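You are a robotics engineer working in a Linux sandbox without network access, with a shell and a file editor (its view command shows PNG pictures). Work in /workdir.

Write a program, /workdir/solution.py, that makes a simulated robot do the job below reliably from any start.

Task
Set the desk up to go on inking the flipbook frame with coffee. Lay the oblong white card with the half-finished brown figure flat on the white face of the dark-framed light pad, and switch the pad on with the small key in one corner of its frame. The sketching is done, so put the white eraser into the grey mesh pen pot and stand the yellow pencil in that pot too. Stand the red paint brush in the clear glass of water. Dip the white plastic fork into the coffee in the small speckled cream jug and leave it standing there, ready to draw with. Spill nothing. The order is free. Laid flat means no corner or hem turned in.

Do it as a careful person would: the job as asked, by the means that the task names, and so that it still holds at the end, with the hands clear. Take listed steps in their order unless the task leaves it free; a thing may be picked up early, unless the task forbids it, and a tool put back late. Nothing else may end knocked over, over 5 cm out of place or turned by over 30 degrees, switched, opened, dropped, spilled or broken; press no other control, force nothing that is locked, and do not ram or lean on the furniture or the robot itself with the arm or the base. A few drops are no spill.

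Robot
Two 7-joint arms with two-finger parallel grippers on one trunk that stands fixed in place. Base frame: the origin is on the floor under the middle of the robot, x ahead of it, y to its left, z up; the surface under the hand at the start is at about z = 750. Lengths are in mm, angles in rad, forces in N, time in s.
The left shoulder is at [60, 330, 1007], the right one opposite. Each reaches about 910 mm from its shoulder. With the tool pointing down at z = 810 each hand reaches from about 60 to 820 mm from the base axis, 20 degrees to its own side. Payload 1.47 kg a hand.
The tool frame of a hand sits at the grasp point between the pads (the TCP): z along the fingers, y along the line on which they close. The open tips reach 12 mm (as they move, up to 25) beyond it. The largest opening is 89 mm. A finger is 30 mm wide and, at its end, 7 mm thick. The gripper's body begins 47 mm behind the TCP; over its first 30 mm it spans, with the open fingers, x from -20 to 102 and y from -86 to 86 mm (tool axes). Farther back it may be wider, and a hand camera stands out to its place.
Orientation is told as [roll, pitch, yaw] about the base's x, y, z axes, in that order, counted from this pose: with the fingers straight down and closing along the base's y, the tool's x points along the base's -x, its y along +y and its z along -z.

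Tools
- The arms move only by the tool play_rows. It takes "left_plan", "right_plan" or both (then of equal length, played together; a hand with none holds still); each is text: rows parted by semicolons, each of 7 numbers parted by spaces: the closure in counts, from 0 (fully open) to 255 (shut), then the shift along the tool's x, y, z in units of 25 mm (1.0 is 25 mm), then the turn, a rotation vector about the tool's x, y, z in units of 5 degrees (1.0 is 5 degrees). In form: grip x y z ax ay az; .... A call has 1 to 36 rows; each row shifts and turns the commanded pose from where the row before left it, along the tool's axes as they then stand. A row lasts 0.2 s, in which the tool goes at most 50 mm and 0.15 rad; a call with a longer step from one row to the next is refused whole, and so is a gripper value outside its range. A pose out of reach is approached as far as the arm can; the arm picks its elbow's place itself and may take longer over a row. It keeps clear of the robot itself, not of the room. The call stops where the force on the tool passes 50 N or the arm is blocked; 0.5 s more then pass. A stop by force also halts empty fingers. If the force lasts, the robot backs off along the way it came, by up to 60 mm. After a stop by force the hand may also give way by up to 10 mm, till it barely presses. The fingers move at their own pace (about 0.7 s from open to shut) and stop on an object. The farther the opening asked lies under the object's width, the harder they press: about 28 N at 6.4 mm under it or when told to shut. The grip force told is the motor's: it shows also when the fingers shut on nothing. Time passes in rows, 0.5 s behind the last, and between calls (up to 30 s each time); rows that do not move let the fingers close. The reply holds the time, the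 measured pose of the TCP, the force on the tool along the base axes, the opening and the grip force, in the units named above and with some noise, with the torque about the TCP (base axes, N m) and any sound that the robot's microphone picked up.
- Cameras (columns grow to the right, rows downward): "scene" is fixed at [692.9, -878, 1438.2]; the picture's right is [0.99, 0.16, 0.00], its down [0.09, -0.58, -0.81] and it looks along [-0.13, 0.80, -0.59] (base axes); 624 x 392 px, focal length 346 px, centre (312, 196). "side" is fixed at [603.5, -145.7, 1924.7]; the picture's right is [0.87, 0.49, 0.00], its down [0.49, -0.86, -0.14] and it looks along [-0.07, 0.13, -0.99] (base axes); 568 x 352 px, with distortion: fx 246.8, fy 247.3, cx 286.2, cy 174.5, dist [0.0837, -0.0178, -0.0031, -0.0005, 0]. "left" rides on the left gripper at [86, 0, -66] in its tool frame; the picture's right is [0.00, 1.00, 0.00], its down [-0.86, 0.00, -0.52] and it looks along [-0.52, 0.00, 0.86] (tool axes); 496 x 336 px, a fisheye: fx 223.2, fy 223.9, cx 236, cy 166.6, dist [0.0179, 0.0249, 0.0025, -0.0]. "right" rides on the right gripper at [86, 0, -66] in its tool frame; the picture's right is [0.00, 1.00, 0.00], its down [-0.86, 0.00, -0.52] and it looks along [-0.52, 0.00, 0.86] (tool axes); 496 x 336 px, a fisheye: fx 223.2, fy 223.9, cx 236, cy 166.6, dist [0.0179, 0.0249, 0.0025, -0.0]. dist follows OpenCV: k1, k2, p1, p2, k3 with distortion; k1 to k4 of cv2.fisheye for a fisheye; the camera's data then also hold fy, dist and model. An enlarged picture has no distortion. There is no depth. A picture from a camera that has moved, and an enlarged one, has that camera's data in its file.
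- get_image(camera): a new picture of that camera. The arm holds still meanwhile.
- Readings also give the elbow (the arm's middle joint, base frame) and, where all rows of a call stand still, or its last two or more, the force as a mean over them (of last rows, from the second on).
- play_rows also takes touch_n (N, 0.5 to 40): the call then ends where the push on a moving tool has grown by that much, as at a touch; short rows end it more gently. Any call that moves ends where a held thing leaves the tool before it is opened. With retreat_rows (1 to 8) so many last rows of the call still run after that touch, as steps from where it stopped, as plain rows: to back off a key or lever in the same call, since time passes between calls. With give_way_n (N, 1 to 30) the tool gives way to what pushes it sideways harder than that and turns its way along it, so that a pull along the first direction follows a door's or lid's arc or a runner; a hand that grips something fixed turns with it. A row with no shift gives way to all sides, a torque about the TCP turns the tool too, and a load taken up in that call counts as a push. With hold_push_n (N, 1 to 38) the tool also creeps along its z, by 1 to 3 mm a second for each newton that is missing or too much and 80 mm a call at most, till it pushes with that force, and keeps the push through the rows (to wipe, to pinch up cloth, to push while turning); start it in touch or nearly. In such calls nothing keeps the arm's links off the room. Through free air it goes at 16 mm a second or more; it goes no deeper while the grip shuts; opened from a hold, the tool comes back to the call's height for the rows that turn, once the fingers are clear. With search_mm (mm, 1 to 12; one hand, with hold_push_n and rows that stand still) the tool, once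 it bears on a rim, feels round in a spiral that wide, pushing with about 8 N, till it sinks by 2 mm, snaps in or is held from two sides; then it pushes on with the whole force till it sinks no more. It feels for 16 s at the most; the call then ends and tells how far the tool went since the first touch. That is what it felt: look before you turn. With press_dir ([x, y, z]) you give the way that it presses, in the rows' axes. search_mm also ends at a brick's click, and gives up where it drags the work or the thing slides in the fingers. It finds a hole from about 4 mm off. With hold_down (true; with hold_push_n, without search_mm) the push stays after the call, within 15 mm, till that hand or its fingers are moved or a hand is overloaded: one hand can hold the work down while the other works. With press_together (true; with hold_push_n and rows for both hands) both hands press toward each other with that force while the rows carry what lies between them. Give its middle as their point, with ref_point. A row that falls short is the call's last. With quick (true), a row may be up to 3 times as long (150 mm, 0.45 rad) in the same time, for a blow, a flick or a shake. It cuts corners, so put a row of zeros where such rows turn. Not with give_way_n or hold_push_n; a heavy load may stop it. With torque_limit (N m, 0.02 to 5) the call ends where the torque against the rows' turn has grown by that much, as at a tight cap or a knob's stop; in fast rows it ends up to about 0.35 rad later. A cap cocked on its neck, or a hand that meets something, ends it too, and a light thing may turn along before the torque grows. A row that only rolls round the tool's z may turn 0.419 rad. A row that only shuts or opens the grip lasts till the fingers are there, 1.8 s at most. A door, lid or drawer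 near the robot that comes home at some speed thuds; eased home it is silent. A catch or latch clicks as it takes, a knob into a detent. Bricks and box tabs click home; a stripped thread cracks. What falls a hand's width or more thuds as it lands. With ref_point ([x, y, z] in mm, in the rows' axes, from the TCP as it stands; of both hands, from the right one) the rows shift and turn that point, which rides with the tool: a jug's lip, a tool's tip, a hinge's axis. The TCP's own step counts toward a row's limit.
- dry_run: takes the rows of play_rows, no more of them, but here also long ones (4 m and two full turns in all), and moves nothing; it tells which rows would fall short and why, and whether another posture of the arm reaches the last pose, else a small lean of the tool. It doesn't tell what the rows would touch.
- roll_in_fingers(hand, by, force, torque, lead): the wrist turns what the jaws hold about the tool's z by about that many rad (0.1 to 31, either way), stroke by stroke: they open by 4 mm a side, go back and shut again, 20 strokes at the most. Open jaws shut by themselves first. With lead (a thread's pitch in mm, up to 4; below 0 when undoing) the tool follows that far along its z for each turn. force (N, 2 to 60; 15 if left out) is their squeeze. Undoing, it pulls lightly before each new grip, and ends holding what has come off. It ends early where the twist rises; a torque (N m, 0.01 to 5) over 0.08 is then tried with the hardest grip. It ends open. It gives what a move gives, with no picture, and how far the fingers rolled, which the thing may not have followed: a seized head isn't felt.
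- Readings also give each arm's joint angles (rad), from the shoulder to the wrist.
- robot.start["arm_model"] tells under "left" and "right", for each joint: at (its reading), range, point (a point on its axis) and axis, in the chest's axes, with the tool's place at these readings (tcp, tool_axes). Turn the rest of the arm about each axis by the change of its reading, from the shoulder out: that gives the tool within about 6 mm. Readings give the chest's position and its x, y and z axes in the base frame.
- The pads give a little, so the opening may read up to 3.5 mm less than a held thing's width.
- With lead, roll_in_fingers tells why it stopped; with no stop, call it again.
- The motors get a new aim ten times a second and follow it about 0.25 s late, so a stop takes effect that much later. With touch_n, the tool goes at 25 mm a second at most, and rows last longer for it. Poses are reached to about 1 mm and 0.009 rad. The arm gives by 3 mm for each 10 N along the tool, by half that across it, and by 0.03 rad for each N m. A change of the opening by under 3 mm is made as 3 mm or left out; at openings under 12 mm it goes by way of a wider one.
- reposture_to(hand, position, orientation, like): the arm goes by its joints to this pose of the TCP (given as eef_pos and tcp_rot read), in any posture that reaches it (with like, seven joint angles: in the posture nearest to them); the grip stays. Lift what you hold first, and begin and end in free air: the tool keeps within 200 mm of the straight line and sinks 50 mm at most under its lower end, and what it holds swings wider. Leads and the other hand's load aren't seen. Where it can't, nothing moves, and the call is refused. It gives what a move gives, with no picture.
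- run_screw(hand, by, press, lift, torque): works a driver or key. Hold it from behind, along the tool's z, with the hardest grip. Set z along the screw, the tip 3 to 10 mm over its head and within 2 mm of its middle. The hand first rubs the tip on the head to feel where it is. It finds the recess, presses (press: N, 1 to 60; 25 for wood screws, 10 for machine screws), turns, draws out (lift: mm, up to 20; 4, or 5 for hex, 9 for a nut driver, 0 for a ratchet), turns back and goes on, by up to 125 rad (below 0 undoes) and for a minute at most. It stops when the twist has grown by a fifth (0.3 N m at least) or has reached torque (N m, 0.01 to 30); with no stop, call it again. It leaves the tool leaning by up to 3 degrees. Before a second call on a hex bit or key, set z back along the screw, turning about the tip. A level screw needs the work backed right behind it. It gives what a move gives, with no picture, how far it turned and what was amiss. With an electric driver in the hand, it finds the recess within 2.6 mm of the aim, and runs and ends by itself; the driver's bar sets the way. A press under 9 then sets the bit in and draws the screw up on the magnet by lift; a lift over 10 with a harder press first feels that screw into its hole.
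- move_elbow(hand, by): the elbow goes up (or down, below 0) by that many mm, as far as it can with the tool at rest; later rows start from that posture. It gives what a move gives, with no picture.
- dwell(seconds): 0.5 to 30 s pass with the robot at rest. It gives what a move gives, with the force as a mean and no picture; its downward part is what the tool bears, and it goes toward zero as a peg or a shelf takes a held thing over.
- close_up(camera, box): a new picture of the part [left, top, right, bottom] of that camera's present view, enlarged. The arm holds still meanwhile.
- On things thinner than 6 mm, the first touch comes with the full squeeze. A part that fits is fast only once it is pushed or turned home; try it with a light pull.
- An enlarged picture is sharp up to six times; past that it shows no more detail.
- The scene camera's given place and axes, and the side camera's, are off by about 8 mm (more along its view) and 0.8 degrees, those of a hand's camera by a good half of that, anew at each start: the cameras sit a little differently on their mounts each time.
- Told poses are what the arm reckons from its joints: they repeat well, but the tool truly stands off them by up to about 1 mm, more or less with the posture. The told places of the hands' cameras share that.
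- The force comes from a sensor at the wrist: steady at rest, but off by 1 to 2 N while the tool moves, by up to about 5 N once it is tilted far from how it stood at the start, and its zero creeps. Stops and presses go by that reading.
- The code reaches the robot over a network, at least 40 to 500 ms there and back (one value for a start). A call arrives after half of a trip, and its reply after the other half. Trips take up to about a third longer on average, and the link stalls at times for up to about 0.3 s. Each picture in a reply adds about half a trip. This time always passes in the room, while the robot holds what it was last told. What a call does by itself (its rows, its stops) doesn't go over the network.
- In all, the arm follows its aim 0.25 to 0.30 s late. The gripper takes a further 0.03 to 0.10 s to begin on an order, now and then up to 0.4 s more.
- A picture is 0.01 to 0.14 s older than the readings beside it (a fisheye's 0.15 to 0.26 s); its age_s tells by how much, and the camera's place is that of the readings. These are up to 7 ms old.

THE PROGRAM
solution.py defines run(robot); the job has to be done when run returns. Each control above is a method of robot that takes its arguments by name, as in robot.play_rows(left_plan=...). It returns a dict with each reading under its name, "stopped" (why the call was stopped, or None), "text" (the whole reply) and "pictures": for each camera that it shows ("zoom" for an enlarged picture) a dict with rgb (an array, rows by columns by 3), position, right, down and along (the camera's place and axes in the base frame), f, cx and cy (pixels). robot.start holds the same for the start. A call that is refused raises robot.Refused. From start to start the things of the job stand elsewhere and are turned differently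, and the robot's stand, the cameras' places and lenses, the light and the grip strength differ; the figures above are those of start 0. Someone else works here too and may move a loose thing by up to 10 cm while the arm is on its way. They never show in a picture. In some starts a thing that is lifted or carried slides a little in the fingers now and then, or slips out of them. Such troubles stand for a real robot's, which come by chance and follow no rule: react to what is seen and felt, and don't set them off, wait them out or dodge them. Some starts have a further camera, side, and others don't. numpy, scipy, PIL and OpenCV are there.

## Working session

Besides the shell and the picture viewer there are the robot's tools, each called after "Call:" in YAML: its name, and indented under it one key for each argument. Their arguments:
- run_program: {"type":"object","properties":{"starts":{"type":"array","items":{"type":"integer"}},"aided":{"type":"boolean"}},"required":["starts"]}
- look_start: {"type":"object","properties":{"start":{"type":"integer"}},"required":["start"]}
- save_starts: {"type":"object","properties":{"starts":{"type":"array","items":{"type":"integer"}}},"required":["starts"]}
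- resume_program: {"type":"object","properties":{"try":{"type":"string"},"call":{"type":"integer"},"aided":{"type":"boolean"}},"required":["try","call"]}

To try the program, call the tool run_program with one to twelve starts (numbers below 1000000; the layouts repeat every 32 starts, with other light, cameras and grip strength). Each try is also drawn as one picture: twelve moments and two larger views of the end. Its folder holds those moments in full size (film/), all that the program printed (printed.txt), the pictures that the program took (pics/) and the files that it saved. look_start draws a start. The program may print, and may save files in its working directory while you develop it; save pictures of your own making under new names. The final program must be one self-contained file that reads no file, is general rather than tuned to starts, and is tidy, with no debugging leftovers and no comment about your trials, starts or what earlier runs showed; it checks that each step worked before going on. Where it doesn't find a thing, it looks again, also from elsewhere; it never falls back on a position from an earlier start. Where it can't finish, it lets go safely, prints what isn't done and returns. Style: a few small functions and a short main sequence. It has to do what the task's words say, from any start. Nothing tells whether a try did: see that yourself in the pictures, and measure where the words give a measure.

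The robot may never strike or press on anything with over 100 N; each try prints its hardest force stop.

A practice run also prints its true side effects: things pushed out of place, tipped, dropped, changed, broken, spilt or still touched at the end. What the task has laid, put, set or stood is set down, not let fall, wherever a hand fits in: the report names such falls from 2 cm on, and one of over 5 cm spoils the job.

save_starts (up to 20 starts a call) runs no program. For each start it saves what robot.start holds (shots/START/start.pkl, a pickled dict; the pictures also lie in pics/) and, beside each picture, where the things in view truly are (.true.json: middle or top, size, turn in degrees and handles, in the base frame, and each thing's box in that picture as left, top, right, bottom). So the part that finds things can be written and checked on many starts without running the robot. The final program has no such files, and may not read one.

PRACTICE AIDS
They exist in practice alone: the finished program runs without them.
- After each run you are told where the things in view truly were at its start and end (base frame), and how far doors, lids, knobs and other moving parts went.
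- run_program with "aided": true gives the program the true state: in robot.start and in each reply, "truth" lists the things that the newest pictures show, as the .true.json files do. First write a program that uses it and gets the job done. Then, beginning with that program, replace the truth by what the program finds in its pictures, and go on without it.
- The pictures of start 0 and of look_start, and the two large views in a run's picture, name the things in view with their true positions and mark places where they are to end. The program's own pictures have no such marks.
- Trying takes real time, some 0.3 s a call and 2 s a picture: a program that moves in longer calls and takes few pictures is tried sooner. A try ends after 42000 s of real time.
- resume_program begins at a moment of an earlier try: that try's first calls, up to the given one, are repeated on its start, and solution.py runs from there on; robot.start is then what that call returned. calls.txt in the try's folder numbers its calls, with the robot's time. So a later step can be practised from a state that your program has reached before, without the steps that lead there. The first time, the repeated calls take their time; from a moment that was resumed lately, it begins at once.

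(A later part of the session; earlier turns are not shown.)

```bash
cd /workdir && ls && ls src dev && cat dev/build.sh && wc -l src/*.py && tail -80 solution.py
```

```text
data
dev
old
pics
runs
shots
solution.py
src
start0
view
dev:
aid.py
build.sh
collect_solution.py
draw.py
ed.py
ends.py
fake.py
keep.py
kin.py
kin0.py
lib0.py
log.py
mont.py
off.py
ortho.py
ov.py
pics.py
res.py
summ.py
t1.py
t_31.py
t_98.py
t_brush.py
t_cal.py
t_cal2.py
t_cal3.py
t_card.py
t_dir.py
t_era.py
t_fall.py
t_find.py
t_glass.py
t_jug.py
t_lit.py
t_plan.py
t_reach.py
t_reg.py
t_risk.py
t_route.py
t_runs.py
t_tip.py
t_wb.py
v1.py
v2.py
v3.py
v4.py
v5.py
v6.py
v7.py
why.py

src:
10_base.py
15_things.py
20_view.py
30_find.py
40_arm.py
50_desk.py
60_tools.py
70_card.py
90_main.py
#!/bin/bash
cd /workdir
case $1 in
 log) cat src/*.py dev/log.py > solution.py;;
 final) cat src/*.py > solution.py;;
esac
python -c "import solution" && wc -l solution.py; rm -rf __pycache__
  239 src/10_base.py
   51 src/15_things.py
  137 src/20_view.py
  180 src/30_find.py
  210 src/40_arm.py
  186 src/50_desk.py
  286 src/60_tools.py
  178 src/70_card.py
   42 src/90_main.py
 1509 total
    t = (T or TRUTH)[NAMES[thing.name]]; c = np.array(t.get('centre', t.get('top'))); yaw = t.get('yaw', 0) * DEG
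    if thing is CARD:
        k = np.array(t['own_corners']); c = k.mean(0); yaw = bearing(k[1] - k[0] + k[2] - k[3])
    if thing in (BRUSH, FORK): yaw += np.pi
    if thing is JUG: c = c - 15 * heading(yaw)
    return pose_of(turn(2, yaw), on_desk(c))
def stack(): return [(f.f_code.co_name, getattr(f.f_locals.get('thing'), 'name', None)) for f, _ in traceback.walk_stack(sys._getframe(2)) if f.f_code.co_name != 'wrapped'][:6]
def hook(owner, name, after, before=None):
    old = owner[name] if isinstance(owner, dict) else getattr(owner, name)
    def wrapped(*a, **k):
        if before: before(*a, **k)
        try: r = old(*a, **k)
        except Failed as e:
            if not hasattr(e, 'told'): e.told = 1; note('FAILED', name, str(e)[:160])
            raise
        if after: after(r, *a, **k)
        return r
    if isinstance(owner, dict): owner[name] = wrapped
    else: setattr(owner, name, wrapped)
def _call(r, self, name, **k):
    CLOCK[0] = r.get('clock', CLOCK[0]); NCALL[0] += 1
    if r.get('pictures'):
        FRESH.clear()
        for t in r.get('truth', []): TRUTH[t['name']] = t; FRESH.add(t['name'])
    for l in r['text'].split('\n'):
        if 'heard' in l or 'short' in l: note('HEARD' if 'thud' in l else name, l[:120])
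def _look(v, self, arm, box=None):
    LOG.append(dict(tag=stack(), side=arm.side, pic=v.picture, truth=dict(TRUTH), fresh=set(FRESH), pose=arm.pose, opening=v.opening, edge=self.edge,
                    joints=[a.joints for a in self.arms], stowed=[t.name for t in self.stowed], places={t.name: p for t, p in self.places.items()}, cal=arm.camera_error))
def _find(r, self, thing, *a):
    p = r[1]; t = true_pose(thing) if NAMES[thing.name] in TRUTH else None
    note('find', thing.name, stack()[:2][-1][0], r[0], p is not None and np.r_[p[:2, 3], bearing(p[:, 0]) / DEG], '' if t is None or p is None else (p - t)[:2, 3])
def _move(r, arm, *w, **k):
    if 'touch_n' in k or k.get('opening') == 0: note('  move', stack()[0][0], 'touch' if r else '', (arm.pose - (w[-1] if w else arm.aim))[:3, 3], 'F', arm.read('wrist_force'), 'w', arm.read('grip_width'))
def _approach(r, desk, options, opening):
    if len(r[1].way) > 1: note('PLAN', stack()[0], r[0].side, 'tilt', np.arccos(-r[1].way[1][2, 2]) / DEG, 'pen', r[1].penalty, r[0].joints)
hook(Desk, 'call', _call); hook(Desk, 'look', _look); hook(Sight, 'find', _find); hook(Arm, 'move', _move); hook(Desk, 'approach', _approach)
hook(Arm, 'travel', None); hook(Desk, 'take_stock', lambda r, d: note('edge', d.edge, 'pad-395', d.places[PAD][0, 3] - 395, [(a.camera_error[:3, 3], 100 * a.camera_gain) for a in d.arms]))
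hook(Arm, 'settle', lambda r, arm, d: note('  settle', apply(arm.pose, [(-15, 0, 25), (15, 0, 25)])[:, 2].min() - DESK_Z))
for n in ('shows_pad_lit', 'is_home', 'card_on_pad'): hook(globals(), n, lambda r, *a, n=n: note(n, getattr(a[-1], 'name', ''), r))
for n in ('stow', 'lay_card', 'switch_on'): hook(globals(), n, None)
_run = run
def run(robot):
    t0 = time.time()
    try: _run(robot)
    finally:
        note('cpu', time.process_time(), 'wall', time.time() - t0)
        pickle.dump(LOG, open('data.pkl', 'wb')); pickle.dump(robot.start['pictures'], open('start.pkl', 'wb'))

def run(robot):
    desk = Desk(robot); BY = {t.name: t for t in THINGS}
    s = min([{'q': [[0.058, -0.717, -0.028, 2.485, -0.024, 1.075, 0.021], [-0.592, -0.6, -0.007, 2.201, -0.002, 1.3, 0.007]], 'places': {'light pad': [[-0.00045734372810608397, 0.9999998954183517, 0.0, 723.1999999999999], [-0.9999998954183517, -0.00045734372810608397, 0.0, 221.79999999999995], [0.0, 0.0, 1.0, 750.0], [0.0, 0.0, 0.0, 1.0]], 'card': [[-0.0010594844914199055, 0.9999994387461487, 0.0, 661.4], [-0.9999994387461487, -0.0010594844914199055, 0.0, -19.4], [0.0, 0.0, 1.0, 750.0], [0.0, 0.0, 0.0, 1.0]], 'napkin': [[0.9785093713813345, -0.20620235236026144, 0.0, 669.0], [0.20620235236026144, 0.9785093713813345, 0.0, -649.0], [0.0, 0.0, 1.0, 750.0], [0.0, 0.0, 0.0, 1.0]], 'pen pot': [[0.9982005399352042, 0.0599640064794446, 0.0, 465.6], [-0.0599640064794446, 0.9982005399352042, 0.0, 322.0], [0.0, 0.0, 1.0, 750.0], [0.0, 0.0, 0.0, 1.0]], 'glass': [[0.9996122666867223, -0.027844501960587804, 0.0, 551.2], [0.027844501960587804, 0.9996122666867223, 0.0, -508.4], [0.0, 0.0, 1.0, 750.0], [0.0, 0.0, 0.0, 1.0]], 'jug': [[-0.9934032743488008, -0.11467316387490661, 0.0, 804.0], [0.11467316387490661, -0.9934032743488008, 0.0, -108.99999999999997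], [0.0, 0.0, 1.0, 750.0], [0.0, 0.0, 0.0, 1.0]], 'eraser': [[-0.5233659512516496, 0.8521080219493629, 0.0, 560.4], [-0.8521080219493629, -0.5233659512516496, 0.0, -150.0], [0.0, 0.0, 1.0, 750.0], [0.0, 0.0, 0.0, 1.0]], 'pencil': [[-0.6211622514307557, 0.7836819874142027, 0.0, 377.0], [-0.7836819874142027, -0.6211622514307557, 0.0, -127.0], [0.0, 0.0, 1.0, 750.0], [0.0, 0.0, 0.0, 1.0]], 'fork': [[0.9951850373292377, 0.09801398612444936, 0.0, 548.8], [-0.09801398612444936, 0.9951850373292377, 0.0, -348.0], [0.0, 0.0, 1.0, 750.0], [0.0, 0.0, 0.0, 1.0]], 'brush': [[0.9713379748520296, -0.2377026264271346, 0.0, 831.0], [0.2377026264271346, 0.9713379748520296, 0.0, -315.0], [0.0, 0.0, 1.0, 750.0], [0.0, 0.0, 0.0, 1.0]]}, 'stowed': [], 'edge': 330.0, 'cal': {'left': [[0.9999753490879071, -0.006193237581150233, -0.003308326583270692, -0.19238625036072107], [0.006199631141061276, 0.999978927674801, 0.0019258193242890195, 0.8245156592566568], [0.0032963298125233726, -0.0019462822555965959, 0.9999926730707323, 11.608862670282324], [0.0, 0.0, 0.0, 1.0]], 'right': [[0.9999643956013051, 0.0035297702752232593, 0.0076647407993024, 4.576245609633302], [-0.003582921852699415, 0.9999695550210584, 0.00693193349533137, 1.0170714926126307], [-0.007640039313628529, -0.0069591488553125734, 0.9999465985973929, 0.12316448612376751], [0.0, 0.0, 0.0, 1.0]]}}], key=lambda s: np.abs(np.array(s['q']) - [a.joints for a in desk.arms]).sum())
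    desk.places = {BY[n]: np.array(p) for n, p in s['places'].items()}; desk.stowed = {BY[n] for n in s['stowed']}; desk.lifted = set(desk.stowed); desk.edge = s['edge']
    for a in desk.arms: a.camera_error = np.array(s['cal'][a.side])
    try:
        experiment(desk)
    finally: pickle.dump(LOG, open('data.pkl', 'wb'))

def put(desk, thing, target):
    desk.locate(thing); op = thing.grip_width + FINGER_ROOM
    grasps = [(t, grasp_on(0, t, y)) for t in np.array([5, 20, 35]) * DEG for y in (0, np.pi)]
    arm, option = desk.approach(shift_options(desk, thing, target, grasps), op)
    _, start, *carry, end, _ = option.way
    pick_up(desk, arm, thing, start); arm.move(*carry, step=15); put_down(arm, thing, end); desk.places[thing] = target

def force(desk, thing, target):
    for _ in range(3):
        try: return put(desk, thing, target)
        except NotFound: raise
        except Failed:
            for a in desk.arms: a.let_go()

def experiment(desk):
    LEAST_LIKENESS[ERASER] = LEAST_LIKENESS[FORK] = 0.01
    for e, f in ((CARD, PAD), (PAD, CARD)):
        if e is PAD: force(desk, FORK, flat_pose((560, -230), -1.3))
        force(desk, ERASER, flat_pose(desk.places[e][:2, 3] + (-5, 35), 0.5)); force(desk, FORK, flat_pose(desk.places[f][:2, 3] + (-10, 0), -1.3))
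        note('=== staged'); desk.survey()
        for t in (ERASER, FORK): desk.look_at(on_desk(desk.places[t][:, 3], t.height), 250); note('=== look', t.name)
        keep = dict(desk.places); desk.locate = lambda t: None; desk.confirm = lambda t, a: (desk.look(a), desk.places[t])[1]
```

Call:
resume_program:
  try: "035_start39"
  call: 62

```text
start 39: the program ran to its end; ended at 443 s after 184 calls; force stops 1, the hardest at 50 N; side effects: none; picture: runs/036_start39/film.png
truly, at the start (base frame, mm): half-inked card middle [660.0, -20.0, 750.0], its own corners [[612.0, 56.0, 750.0], [612.0, -96.0, 750.0], [708.0, -96.0, 750.0], [708.0, 56.0, 750.0]], 100% lying open; light pad face top [725.0, 220.0, 759.0], turned -90.0 degrees; eraser middle [561.0, -152.0, 755.0], turned 58.0 degrees; pen pot middle [466.0, 322.0, 799.0], turned 20.0 degrees; pencil middle [379.0, -125.0, 754.0], turned -129.0 degrees; paint brush middle [830.0, -317.0, 753.0], turned -166.0 degrees; rinsing glass middle [554.0, -507.0, 796.0], turned -94.0 degrees; stained plastic fork middle [550.0, -349.0, 756.0], turned 174.0 degrees; small coffee jug middle [792.0, -107.0, 790.0], turned 172.0 degrees
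truly, at the end (base frame, mm): half-inked card middle [662.0, -26.0, 750.0], its own corners [[614.0, 50.0, 750.0], [614.0, -102.0, 750.0], [711.0, -102.0, 750.0], [710.0, 51.0, 750.0]], 100% lying open; light pad face top [725.0, 220.0, 759.0], turned -90.0 degrees; light pad power key middle [803.0, 117.0, 759.0], slid to -0.0 (shut 0.0, open 2.0); eraser middle [723.0, 260.0, 764.0], turned -151.0 degrees; pen pot middle [466.0, 322.0, 799.0], turned 20.0 degrees; pencil middle [379.0, -125.0, 754.0], turned -129.0 degrees; paint brush middle [830.0, -317.0, 753.0], turned -166.0 degrees; rinsing glass middle [554.0, -507.0, 796.0], turned -94.0 degrees; stained plastic fork middle [654.0, -32.0, 757.0], turned 102.0 degrees; small coffee jug middle [792.0, -107.0, 790.0], turned 172.0 degrees; light pad middle [725.0, 220.0, 754.0], turned -90.0 degrees; pencil sketch card middle [922.0, -25.0, 750.0], its own corners [[876.0, 53.0, 750.0], [871.0, -100.0, 750.0], [967.0, -103.0, 750.0], [973.0, 49.0, 750.0]], 100% lying open; pencil sketch card middle [936.0, -192.0, 750.0], its own corners [[884.0, -119.0, 750.0], [892.0, -271.0, 750.0], [988.0, -266.0, 750.0], [980.0, -114.0, 750.0]], 100% lying open; blank card middle [915.0, 170.0, 750.0], its own corners [[871.0, 248.0, 750.0], [863.0, 96.0, 750.0], [959.0, 91.0, 750.0], [967.0, 243.0, 750.0]], 100% lying open; blank card middle [918.0, 168.0, 751.0], its own corners [[869.0, 244.0, 751.0], [870.0, 91.0, 751.0], [967.0, 92.0, 751.0], [966.0, 244.0, 751.0]], 100% lying open; blank card middle [921.0, 166.0, 751.0], its own corners [[868.0, 238.0, 751.0], [878.0, 86.0, 751.0], [974.0, 93.0, 751.0], [964.0, 245.0, 751.0]], 100% lying open
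truly, parts that move: lens flap turns from 0 (shut) to 150 (open) degrees: 0 at the start, 0 to 0 on the way, 0 at the end; shutter button slides from 0 (shut) to 3 (open) mm: -0 at the start, -0 to -0 on the way, -0 at the end; camera power dial turns from 0 (shut) to 60 (open) degrees: 0 at the start, 0 to 0 on the way, 0 at the end; camera carriage slides from -160 (shut) to 40 (open) mm: -0.1 at the start, -0.1 to -0.1 on the way, -0.1 at the end; key lamp switch turns from -8 (shut) to 8 (open) degrees: 8 at the start, 8 to 8 on the way, 8 at the end; green clip tab turns from 0 (shut) to 32 (open) degrees: -0 at the start, -0 to -0 on the way, -0 at the end; light pad power key slides from 0 (shut) to 2 (open) mm: -0 at the start, -0 to -0 on the way, -0 at the end
```

```bash
cd /workdir && cat src/10_base.py src/15_things.py src/20_view.py
```

```text
"""Set the desk up for inking: card on the lit pad, tools into their pots.

Lengths are in mm and angles in rad; poses are 4 x 4 matrices in the base frame.
"""
from contextlib import suppress
from dataclasses import dataclass
from functools import cached_property, lru_cache
from itertools import dropwhile, product

import cv2
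import numpy as np
from scipy import ndimage
from scipy.optimize import least_squares
from scipy.sparse.csgraph import dijkstra
from scipy.spatial.distance import cdist
from scipy.spatial.transform import Rotation

DEG = np.pi / 180
UP = np.array([0.0, 0.0, 1.0])
DESK_Z = 750.0


class Failed(Exception):
    """A step did not work out; it may be tried again after a new look."""


class NotFound(Failed):
    """A thing was looked for all over the desk, in vain."""


# ---------------------------------------------------------------- geometry

def heading(yaw):
    return np.array([np.cos(yaw), np.sin(yaw), 0.0])


def bearing(vector):
    return np.arctan2(vector[1], vector[0])


def wrap(angle):
    return (angle + np.pi) % (2 * np.pi) - np.pi


def on_desk(xy, height=0.0):
    return np.array([xy[0], xy[1], DESK_Z + height])


def turn(axis, angle):
    """Rotation matrices about the coordinate axis 0, 1 or 2."""
    angle = np.asarray(angle, float)
    j, k = (axis + 1) % 3, (axis + 2) % 3
    matrix = np.zeros(angle.shape + (3, 3))
    matrix[..., axis, axis] = 1
    matrix[..., j, j] = matrix[..., k, k] = np.cos(angle)
    matrix[..., k, j], matrix[..., j, k] = np.sin(angle), -np.sin(angle)
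    return matrix


def axes_from(z, x):
    """Right-handed axes with the given z, and x as near to the given one as may be."""
    z = z / np.linalg.norm(z)
    y = np.cross(z, x)
    y /= np.linalg.norm(y)
    return np.stack([np.cross(y, z), y, z], axis=1)


def leaning(yaw, tilt):
    """Tool axes with the fingers tilted from straight down toward a heading, x on that side."""
    ahead = heading(yaw)
    return axes_from(ahead * np.sin(tilt) - UP * np.cos(tilt), ahead * np.cos(tilt) + UP * np.sin(tilt))


def edgewise(yaw, tilt, flip):
    """Tool axes leaning toward a heading with one finger above the other."""
    return leaning(yaw, tilt) @ turn(2, flip * np.pi / 2)


def pose_of(axes, place, point=(0, 0, 0)):
    """The pose with these axes that has its own `point` at `place`."""
    pose = np.eye(4)
    pose[:3, :3] = axes
    pose[:3, 3] = place - axes @ point
    return pose


def flat_pose(place, yaw):
    return pose_of(turn(2, yaw), on_desk(place))


def shifted(pose, shift):
    return pose_of(pose[:3, :3], pose[:3, 3] + shift)


def spun(pose, angle):
    return pose_of(pose[:3, :3] @ turn(2, angle), pose[:3, 3])


def apply(pose, points):
    return np.asarray(points) @ pose[:3, :3].T + pose[:3, 3]


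def steps_between(start, end, step, angle_step=0.12):
    """Evenly spaced poses that lead from start (left out) to end."""
    shift = end[:3, 3] - start[:3, 3]
    spin = Rotation.from_matrix(start[:3, :3].T @ end[:3, :3]).as_rotvec()
    count = int(max(np.linalg.norm(shift) / step, np.linalg.norm(spin) / angle_step)) + 1
    shares = np.arange(1, count + 1)[:, None] / count
    axes = start[:3, :3] @ Rotation.from_rotvec(spin * shares).as_matrix()
    return list(map(pose_of, axes, start[:3, 3] + shift * shares))


def filled_in(way, step, angle_step=0.12):
    return list(way[:1]) + [pose for a, b in zip(way, way[1:]) for pose in steps_between(a, b, step, angle_step)]


# ---------------------------------------------------------------- arm model

SHOULDER = {"left": np.array([60.0, 330.0, 1007.0]), "right": np.array([60.0, -330.0, 1007.0])}
JOINT_SIGN = {"left": np.array([-1, 1, -1, 1, -1, 1, -1]), "right": np.ones(7)}
JOINT_LOW = np.array([-3.054, -2.024, -3.054, -0.052, -3.054, -1.658, -3.054])
JOINT_HIGH = np.array([3.054, 2.059, 3.054, 3.159, 3.054, 3.106, 3.054])
PARKED = np.array([-0.6, -0.6, 0, 2.2, 0, 1.3, 0])  # folded up beside the robot
UPPER_ARM = np.array([52.5, 0.0, 293.0])
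FOREARM = np.array([-77.5, 0.0, 342.5])
WRIST_TO_TCP = np.array([-76.0, 0.0, 246.8])
ELBOW_STRAIGHT = 0.39984
FULL_OPENING = 89.0
FINGER_REACH = 25.0
FINGER_HALF_WIDTH = 15.0
SPREAD_OPENING, SPREAD_REACH = 61.0, 21.5
CAMERA_IN_TOOL = pose_of(axes_from(np.array([-0.517, 0, 0.856]), [0, 1, 0]), np.array([86.0, 0, -66.0]))
STAND_FRONT, STAND_SIDE = 170.0, 460.0
ROBOT_POSTS = ((60, 330, 70, 0, 1070), (60, -330, 70, 0, 1070), (-100, 0, 45, 0, 2000))  # x, y, radius, foot, top
HEADROOM = ([300, 320, 530, 560], [1520, 1330, 1330, 1220])  # the height under the lamps, by depth into the desk


def outward(point):
    """The level direction from the nearer shoulder to a point."""
    return heading(bearing(point - SHOULDER["left" if point[1] > 0 else "right"]))


def forward(side, joints):
    """Elbow, start of the forearm's tube, wrist, TCP and tool axes for an array of postures."""
    q = np.moveaxis(joints * JOINT_SIGN[side], -1, 0)
    upper = turn(2, q[0]) @ turn(1, q[1]) @ turn(2, q[2])
    fore = upper @ turn(1, q[3])
    hand = fore @ turn(2, q[4]) @ turn(1, q[5])
    elbow = SHOULDER[side] + upper @ UPPER_ARM
    wrist = elbow + fore @ FOREARM
    return elbow, wrist - 290 * fore[..., 2], wrist, wrist + hand @ WRIST_TO_TCP, hand @ turn(2, q[6] + np.pi)


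def inverse(side, pose):
    """The postures that reach a pose, solved in closed form for a sweep of the last joint."""
    q7 = np.linspace(-2.95, 2.95, 200)
    hand = pose[:3, :3] @ turn(2, -q7 - np.pi)
    span = pose[:3, 3] - hand @ WRIST_TO_TCP - SHOULDER[side]
    a, b = np.linalg.norm(UPPER_ARM), np.linalg.norm(FOREARM)
    if np.linalg.norm(span, axis=1).min() > a + b:
        return np.zeros((0, 7))
    found = []
    with np.errstate(invalid="ignore"):
        q4 = ELBOW_STRAIGHT + np.arccos(((span ** 2).sum(1) - a * a - b * b) / (2 * a * b))
        along_fore = (turn(1, -q4) @ UPPER_ARM + FOREARM)[:, 2]
        x, y, z = np.einsum("nji,nj->in", hand, span)
        for wrist_flip, flip in product((1, -1), repeat=2):
            q6 = wrist_flip * np.arccos(along_fore / np.hypot(x, z)) - np.arctan2(x, z)
            q5 = np.pi - np.arctan2(y, x * np.cos(q6) + z * np.sin(q6))
            upper = hand @ turn(1, -q6) @ turn(2, -q5) @ turn(1, -q4)
            q1 = np.arctan2(flip * upper[:, 1, 2], flip * upper[:, 0, 2])
            q3 = np.arctan2(flip * upper[:, 2, 1], -flip * upper[:, 2, 0])
            found.append(np.stack([q1, flip * np.arccos(upper[:, 2, 2]), q3, q4, wrap(q5), wrap(q6), q7], 1))
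    joints = np.concatenate(found) * JOINT_SIGN[side]
    inside = ((joints > JOINT_LOW + 0.1) & (joints < JOINT_HIGH - 0.1)).all(1)
    return joints[inside & (joints[:, 3] > ELBOW_STRAIGHT + 0.3)]


def strain(side, joints):
    """How awkward postures are: near a joint's end, stretched out, twisted, or low at elbow or wrist."""
    margin = np.minimum(joints - JOINT_LOW, JOINT_HIGH - joints)
    elbow, _, wrist = (point - SHOULDER[side] for point in forward(side, joints)[:3])
    sideways = np.cross(UP, wrist)
    swivel = np.arctan2((elbow * sideways).sum(1) * np.linalg.norm(wrist, axis=1),
                        (elbow * np.cross(wrist, sideways)).sum(1))
    return (3 * np.maximum(0.35 - margin, 0).sum(1) + 3 * np.maximum(ELBOW_STRAIGHT + 0.6 - joints[:, 3], 0)
            + swivel ** 2 + np.maximum(np.abs(joints[:, 2]) - 1.5, 0) + np.maximum(-50 - wrist[:, 2], 0) / 50)


def hand_balls(opening):
    """Balls (x, y, z, radius) in the tool frame that cover the hand, but for its fingertips."""
    finger, link = opening / 2 + 5, 40 + 0.42 * opening
    pairs = [(0, finger, 0, 14), (0, finger, -22, 14), (0, link, -48, 13), (0, 26, -75, 30), (0, 20, -120, 38)]
    single = [(-36, 0, -78, 18), (-36, 0, -105, 18), (88, 0, -70, 24), (58, 0, -98, 16),
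              (0, 0, -160, 48), (0, 0, -205, 48), (0, 0, -247, 52)]
    return np.array(pairs + [(x, -y, z, r) for x, y, z, r in pairs] + single, float)


def arm_balls(side, joints, tool_balls):
    """Centres (posture, ball, xyz) and radii of balls that cover the arm and the given tool balls."""
    elbow, tube, wrist, tcp, axes = forward(side, joints)
    links = [(elbow + SHOULDER[side]) / 2, elbow] + [tube + s * (wrist - tube) for s in np.linspace(0, 1, 5)]
    tool = tcp[:, None] + tool_balls[:, :3] @ axes.transpose(0, 2, 1)
    return (np.concatenate([np.stack(links, 1), tool], 1),
            np.concatenate([[75, 80, 62, 62, 70, 82, 88], tool_balls[:, 3]]))


def gap_to_posts(points, posts):
    x, y, z = np.moveaxis(points, -1, 0)
    gap = np.inf
    for post_x, post_y, radius, foot, top in posts:
        beside, above = np.hypot(x - post_x, y - post_y) - radius, np.maximum(z - top, foot - z)
        gap = np.minimum(gap, np.hypot(np.maximum(beside, 0), np.maximum(above, 0))
                         + np.minimum(np.maximum(beside, above), 0))
    return gap


def clearance(side, joints, tool_balls, edge, posts, other_joints=PARKED):
    """The least gap, for each posture, to the desk, the lamps, upright posts and the other arm."""
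    centres, radii = arm_balls(side, joints, tool_balls)
    x, _, z = np.moveaxis(centres, -1, 0)
    gap = np.minimum(z - DESK_Z + 12, np.interp(x + radii - edge, *HEADROOM) - z + 20)
    gap = np.minimum(gap, gap_to_posts(centres, ROBOT_POSTS + posts))
    gap[:, 0] = np.inf  # the upper arm joins its own post
    others, sizes = arm_balls("right" if side == "left" else "left", other_joints[None], hand_balls(FULL_OPENING))
    apart = cdist(centres.reshape(-1, 3), others[0]) - sizes - 25
    return (np.minimum(gap, apart.min(1).reshape(gap.shape)) - radii).min(1)


@lru_cache(maxsize=4000)
def free_postures(side, pose_numbers, opening, edge, posts):
    """The postures that reach a pose and touch nothing, and what each costs."""
    joints = inverse(side, np.reshape(pose_numbers, (4, 4)))
    cost = strain(side, joints)
    joints, cost = joints[cost < 4], cost[cost < 4]
    room = clearance(side, joints, hand_balls(opening), edge, posts)
    return joints[room > 5], (cost + np.maximum(22 - room, 0) / 10)[room > 5]


# ---------------------------------------------------------------- the things of the job

@dataclass(frozen=True)
class Thing:
    """A thing's own frame lies on the desk under its middle, with x toward its tip."""
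    name: str
    length: float
    width: float
    height: float
    grip_at: float = 0.0  # along x
    grip_width: float = 0.0
    either_end: bool = False
    mouth: float = 0.0  # a vessel's inner radius
    floor: float = 0.0

    @cached_property
    def outline(self):
        square = np.array([(x, y, 0) for x, y in product(np.linspace(-1, 1, 9), repeat=2) if 1 in (abs(x), abs(y))])
        if self.mouth:
            return square / np.linalg.norm(square, axis=1, keepdims=True) * self.width / 2
        return square * [self.length / 2, self.width / 2, 0]

    def shift_between(self, first, second):
        points = np.zeros((1, 3)) if self.mouth else self.outline
        return np.linalg.norm(apply(first, points) - apply(second, points), axis=1).max()

    def distance_to(self, points):
        """How far points, given in the thing's frame, lie outside its footprint."""
        if self.mouth:
            return np.hypot(points[..., 0], points[..., 1]) - self.length / 2
        beyond = np.abs(points[..., :2]) - [self.length / 2, self.width / 2]
        return np.linalg.norm(np.maximum(beyond, 0), axis=-1) + np.minimum(beyond.max(-1), 0)


ERASER = Thing("eraser", 50, 20, 11, grip_at=-14, grip_width=20, either_end=True)
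PENCIL = Thing("pencil", 175, 7.5, 7, grip_at=-54, grip_width=7.5, either_end=True)
BRUSH = Thing("brush", 185, 7, 7, grip_at=-44, grip_width=6.5)
FORK = Thing("fork", 152, 22, 12, grip_at=-48, grip_width=11)
POT = Thing("pen pot", 80, 80, 98, mouth=37, floor=4)
GLASS = Thing("glass", 79, 79, 92, mouth=36, floor=12)
JUG = Thing("jug", 120, 60, 80, mouth=22, floor=6)
CARD = Thing("card", 152, 96, 0.4, either_end=True)
PAD = Thing("light pad", 236, 170, 9, either_end=True)
FACE = Thing("face of the pad", 200, 136, 9)
NAPKIN = Thing("napkin", 130, 130, 1)
VESSELS = (POT, GLASS, JUG)
THINGS = (PAD, CARD, NAPKIN, *VESSELS, ERASER, PENCIL, FORK, BRUSH)
HOME = {ERASER: POT, PENCIL: POT, FORK: JUG, BRUSH: GLASS}
KEY_ON_PAD = np.array([102.0, 78.0, 10.0])


# ---------------------------------------------------------------- pictures

WORKSPACE = (120, -850), (1100, 640)


class Grid:
    """A raster over the desk: x grows along each row, y from row to row."""

    def __init__(self, low, high, cell):
        self.low, self.cell = np.array(low[:2], float), cell
        self.x, self.y = np.meshgrid(np.arange(low[0], high[0], cell), np.arange(low[1], high[1], cell))

    @classmethod
    def around(cls, centre, reach, cell):
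        return cls(centre[:2] - reach, centre[:2] + reach, cell)

    def distance(self, pose):
        return np.hypot(self.x - pose[0, 3], self.y - pose[1, 3])

    def points(self, height):
        return np.stack([self.x, self.y, np.full(self.x.shape, DESK_Z + height)], -1)


class View:
    """A picture from a hand camera, with the camera's pose and colour cast corrected."""

    def __init__(self, picture, arm):
        self.picture, self.arm, self.opening = picture, arm, float(arm.read("grip_width"))
        axes = np.stack([picture[name] for name in ("right", "down", "along")], 1)
        self.told_pose = pose_of(axes, np.array(picture["position"]))

    @property
    def rgb(self):
        return np.minimum(self.picture["rgb"] * self.arm.camera_gain, 255).astype(np.float32)

    @property
    def pose(self):
        return self.told_pose @ self.arm.camera_error

    def pixels(self, points):
        """Pixel places of points in the base frame; those outside the lens's field lie off the picture."""
        lens = self.picture
        local = apply(np.linalg.inv(self.pose), points)
        off_axis = np.linalg.norm(local[..., :2], axis=-1) + 1e-9
        angle = np.arctan2(off_axis, local[..., 2])
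        if lens.get("model") == "fisheye":
            radius = angle * np.polyval([*lens["dist"][::-1], 1], angle ** 2)
        else:
            radius = np.tan(angle)
        radius = np.where(angle < 1.1, radius, 3.0)
        focal = np.array([lens["f"], lens.get("fy", lens["f"])])
        return local[..., :2] * (radius / off_axis)[..., None] * focal + [lens["cx"], lens["cy"]]

    def unblocked(self):
        """Mask of the pixels that the camera's own hand leaves free."""
        mask = np.ones(self.rgb.shape[:2], np.uint8)
        tool, half = self.told_pose @ np.linalg.inv(CAMERA_IN_TOOL), self.opening / 2
        reach = FINGER_REACH - 13 * (self.opening / FULL_OPENING) ** 3
        boxes = [((-18, 18), (half - 2, half + 13), (-35, reach + 3)),
                 ((-18, 18), (half - 10, half + 26), (-50, reach - 38)),
                 ((-18, 18), (half, half + 50), (-55, -38)), ((0, 27), (0, 62), (-55, -44))]
        for box, side in product(boxes, (1, -1)):
            corners = np.array(list(product(*(np.linspace(*span, 6) for span in box)))) * [1, side, 1]
            cv2.fillConvexPoly(mask, cv2.convexHull(self.pixels(apply(tool, corners)).astype(np.int32)), 0)
        return mask

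    def sample(self, points):
        """Colours seen at a raster of points, and the mask of the points that are in sight."""
        where = self.pixels(points).astype(np.float32)
        colours = cv2.remap(self.rgb, where, None, cv2.INTER_LINEAR, borderMode=cv2.BORDER_REPLICATE)
        return colours, cv2.remap(self.unblocked(), where, None, cv2.INTER_NEAREST) > 0

    def overlooks(self, points):
        """Whether most of some points are in sight, from well above."""
        ray = self.pose[:3, 3] - points.mean(0)
        return self.sample(points[None])[1].mean() > 0.7 and ray[2] > 0.55 * np.linalg.norm(ray)


def white_balance(views):
    """Gains for red, green and blue with which one camera's views show the paper on the desk white."""
    points = Grid(*WORKSPACE, 4.0).points(0)
    colours = np.concatenate([colours[seen] for colours, seen in (view.sample(points) for view in views)])
    weakest, strongest = colours.min(1), colours.max(1)
    paper = colours[(weakest > 120) & (strongest < 250) & (weakest > 0.78 * strongest)]
    gain = views[0].arm.camera_gain / np.median(paper / paper.mean(1, keepdims=True), axis=0)
    return gain / gain.min()


def matched_corners(first, second, grid):
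    """Pairs of places on the desk's plane: the same corner as two views see it."""
    images, usable = [], True
    for view in (first, second):
        colours, seen = view.sample(grid.points(0))
        grey = colours.mean(2)
        dark, bright = np.percentile(grey[seen], [25, 97])
        images.append((255 * np.clip((grey - dark) / (0.8 * (bright - dark)), 0, 1)).astype(np.uint8))
        near = np.linalg.norm(grid.points(0) - view.pose[:3, 3], axis=2) < 680
        usable = usable & near & ndimage.minimum_filter(seen, 25)
    here = cv2.goodFeaturesToTrack(images[0], 60, 0.1, 12, mask=usable.astype(np.uint8), blockSize=7)
    if here is None:
        return []
    there, found, misfit = cv2.calcOpticalFlowPyrLK(*images, here, None, winSize=(21, 21), maxLevel=2)
    good = (found[:, 0] > 0) & (misfit[:, 0] < 14)
    return [[on_desk(grid.low + grid.cell * cell) for cell in pair] for pair in np.hstack([here, there])[good]]


def mount_error(views):
    """How a hand camera sits off its told pose: the offset that makes its views of the desk agree."""
    poses, rays, grid = [], [], Grid(*WORKSPACE, 1.5)
    for first, second in product(views, repeat=2):
        if first is not second:
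            for pair in matched_corners(first, second, grid):
                poses.append([first.told_pose, second.told_pose])
                rays.append([apply(np.linalg.inv(view.pose), place) for view, place in zip((first, second), pair)])
    if len(rays) < 30:
        return views[0].arm.camera_error
    poses, rays = np.array(poses), np.array(rays)

    def offset(values):
        return pose_of(Rotation.from_rotvec(values[3:] * 0.3 * DEG).as_matrix(), values[:3] * 3)

    def misfit(values, on_plane):
        cameras = poses @ offset(values)
        slope = np.einsum("pvij,pvj->pvi", cameras[..., :3, :3], rays)
        slope = slope[..., :2] / slope[..., 2:]
        hits = cameras[..., :2, 3] + slope * (DESK_Z - cameras[..., 2:3, 3])
        apart, parallax = hits[:, 0] - hits[:, 1], slope[:, 0] - slope[:, 1]
        parallax /= np.linalg.norm(parallax, axis=1, keepdims=True)
        across = apart[:, 0] * parallax[:, 1] - apart[:, 1] * parallax[:, 0]
        return np.concatenate([across, on_plane * (apart * parallax).sum(1), np.tile(values / 5, 25)])

    values = np.zeros(6)
    for on_plane, scale in ((0.2, 3.0), (1.0, 0.7)):
        values = least_squares(misfit, values, args=(on_plane,), loss="cauchy", f_scale=scale).x
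    return offset(values)
```

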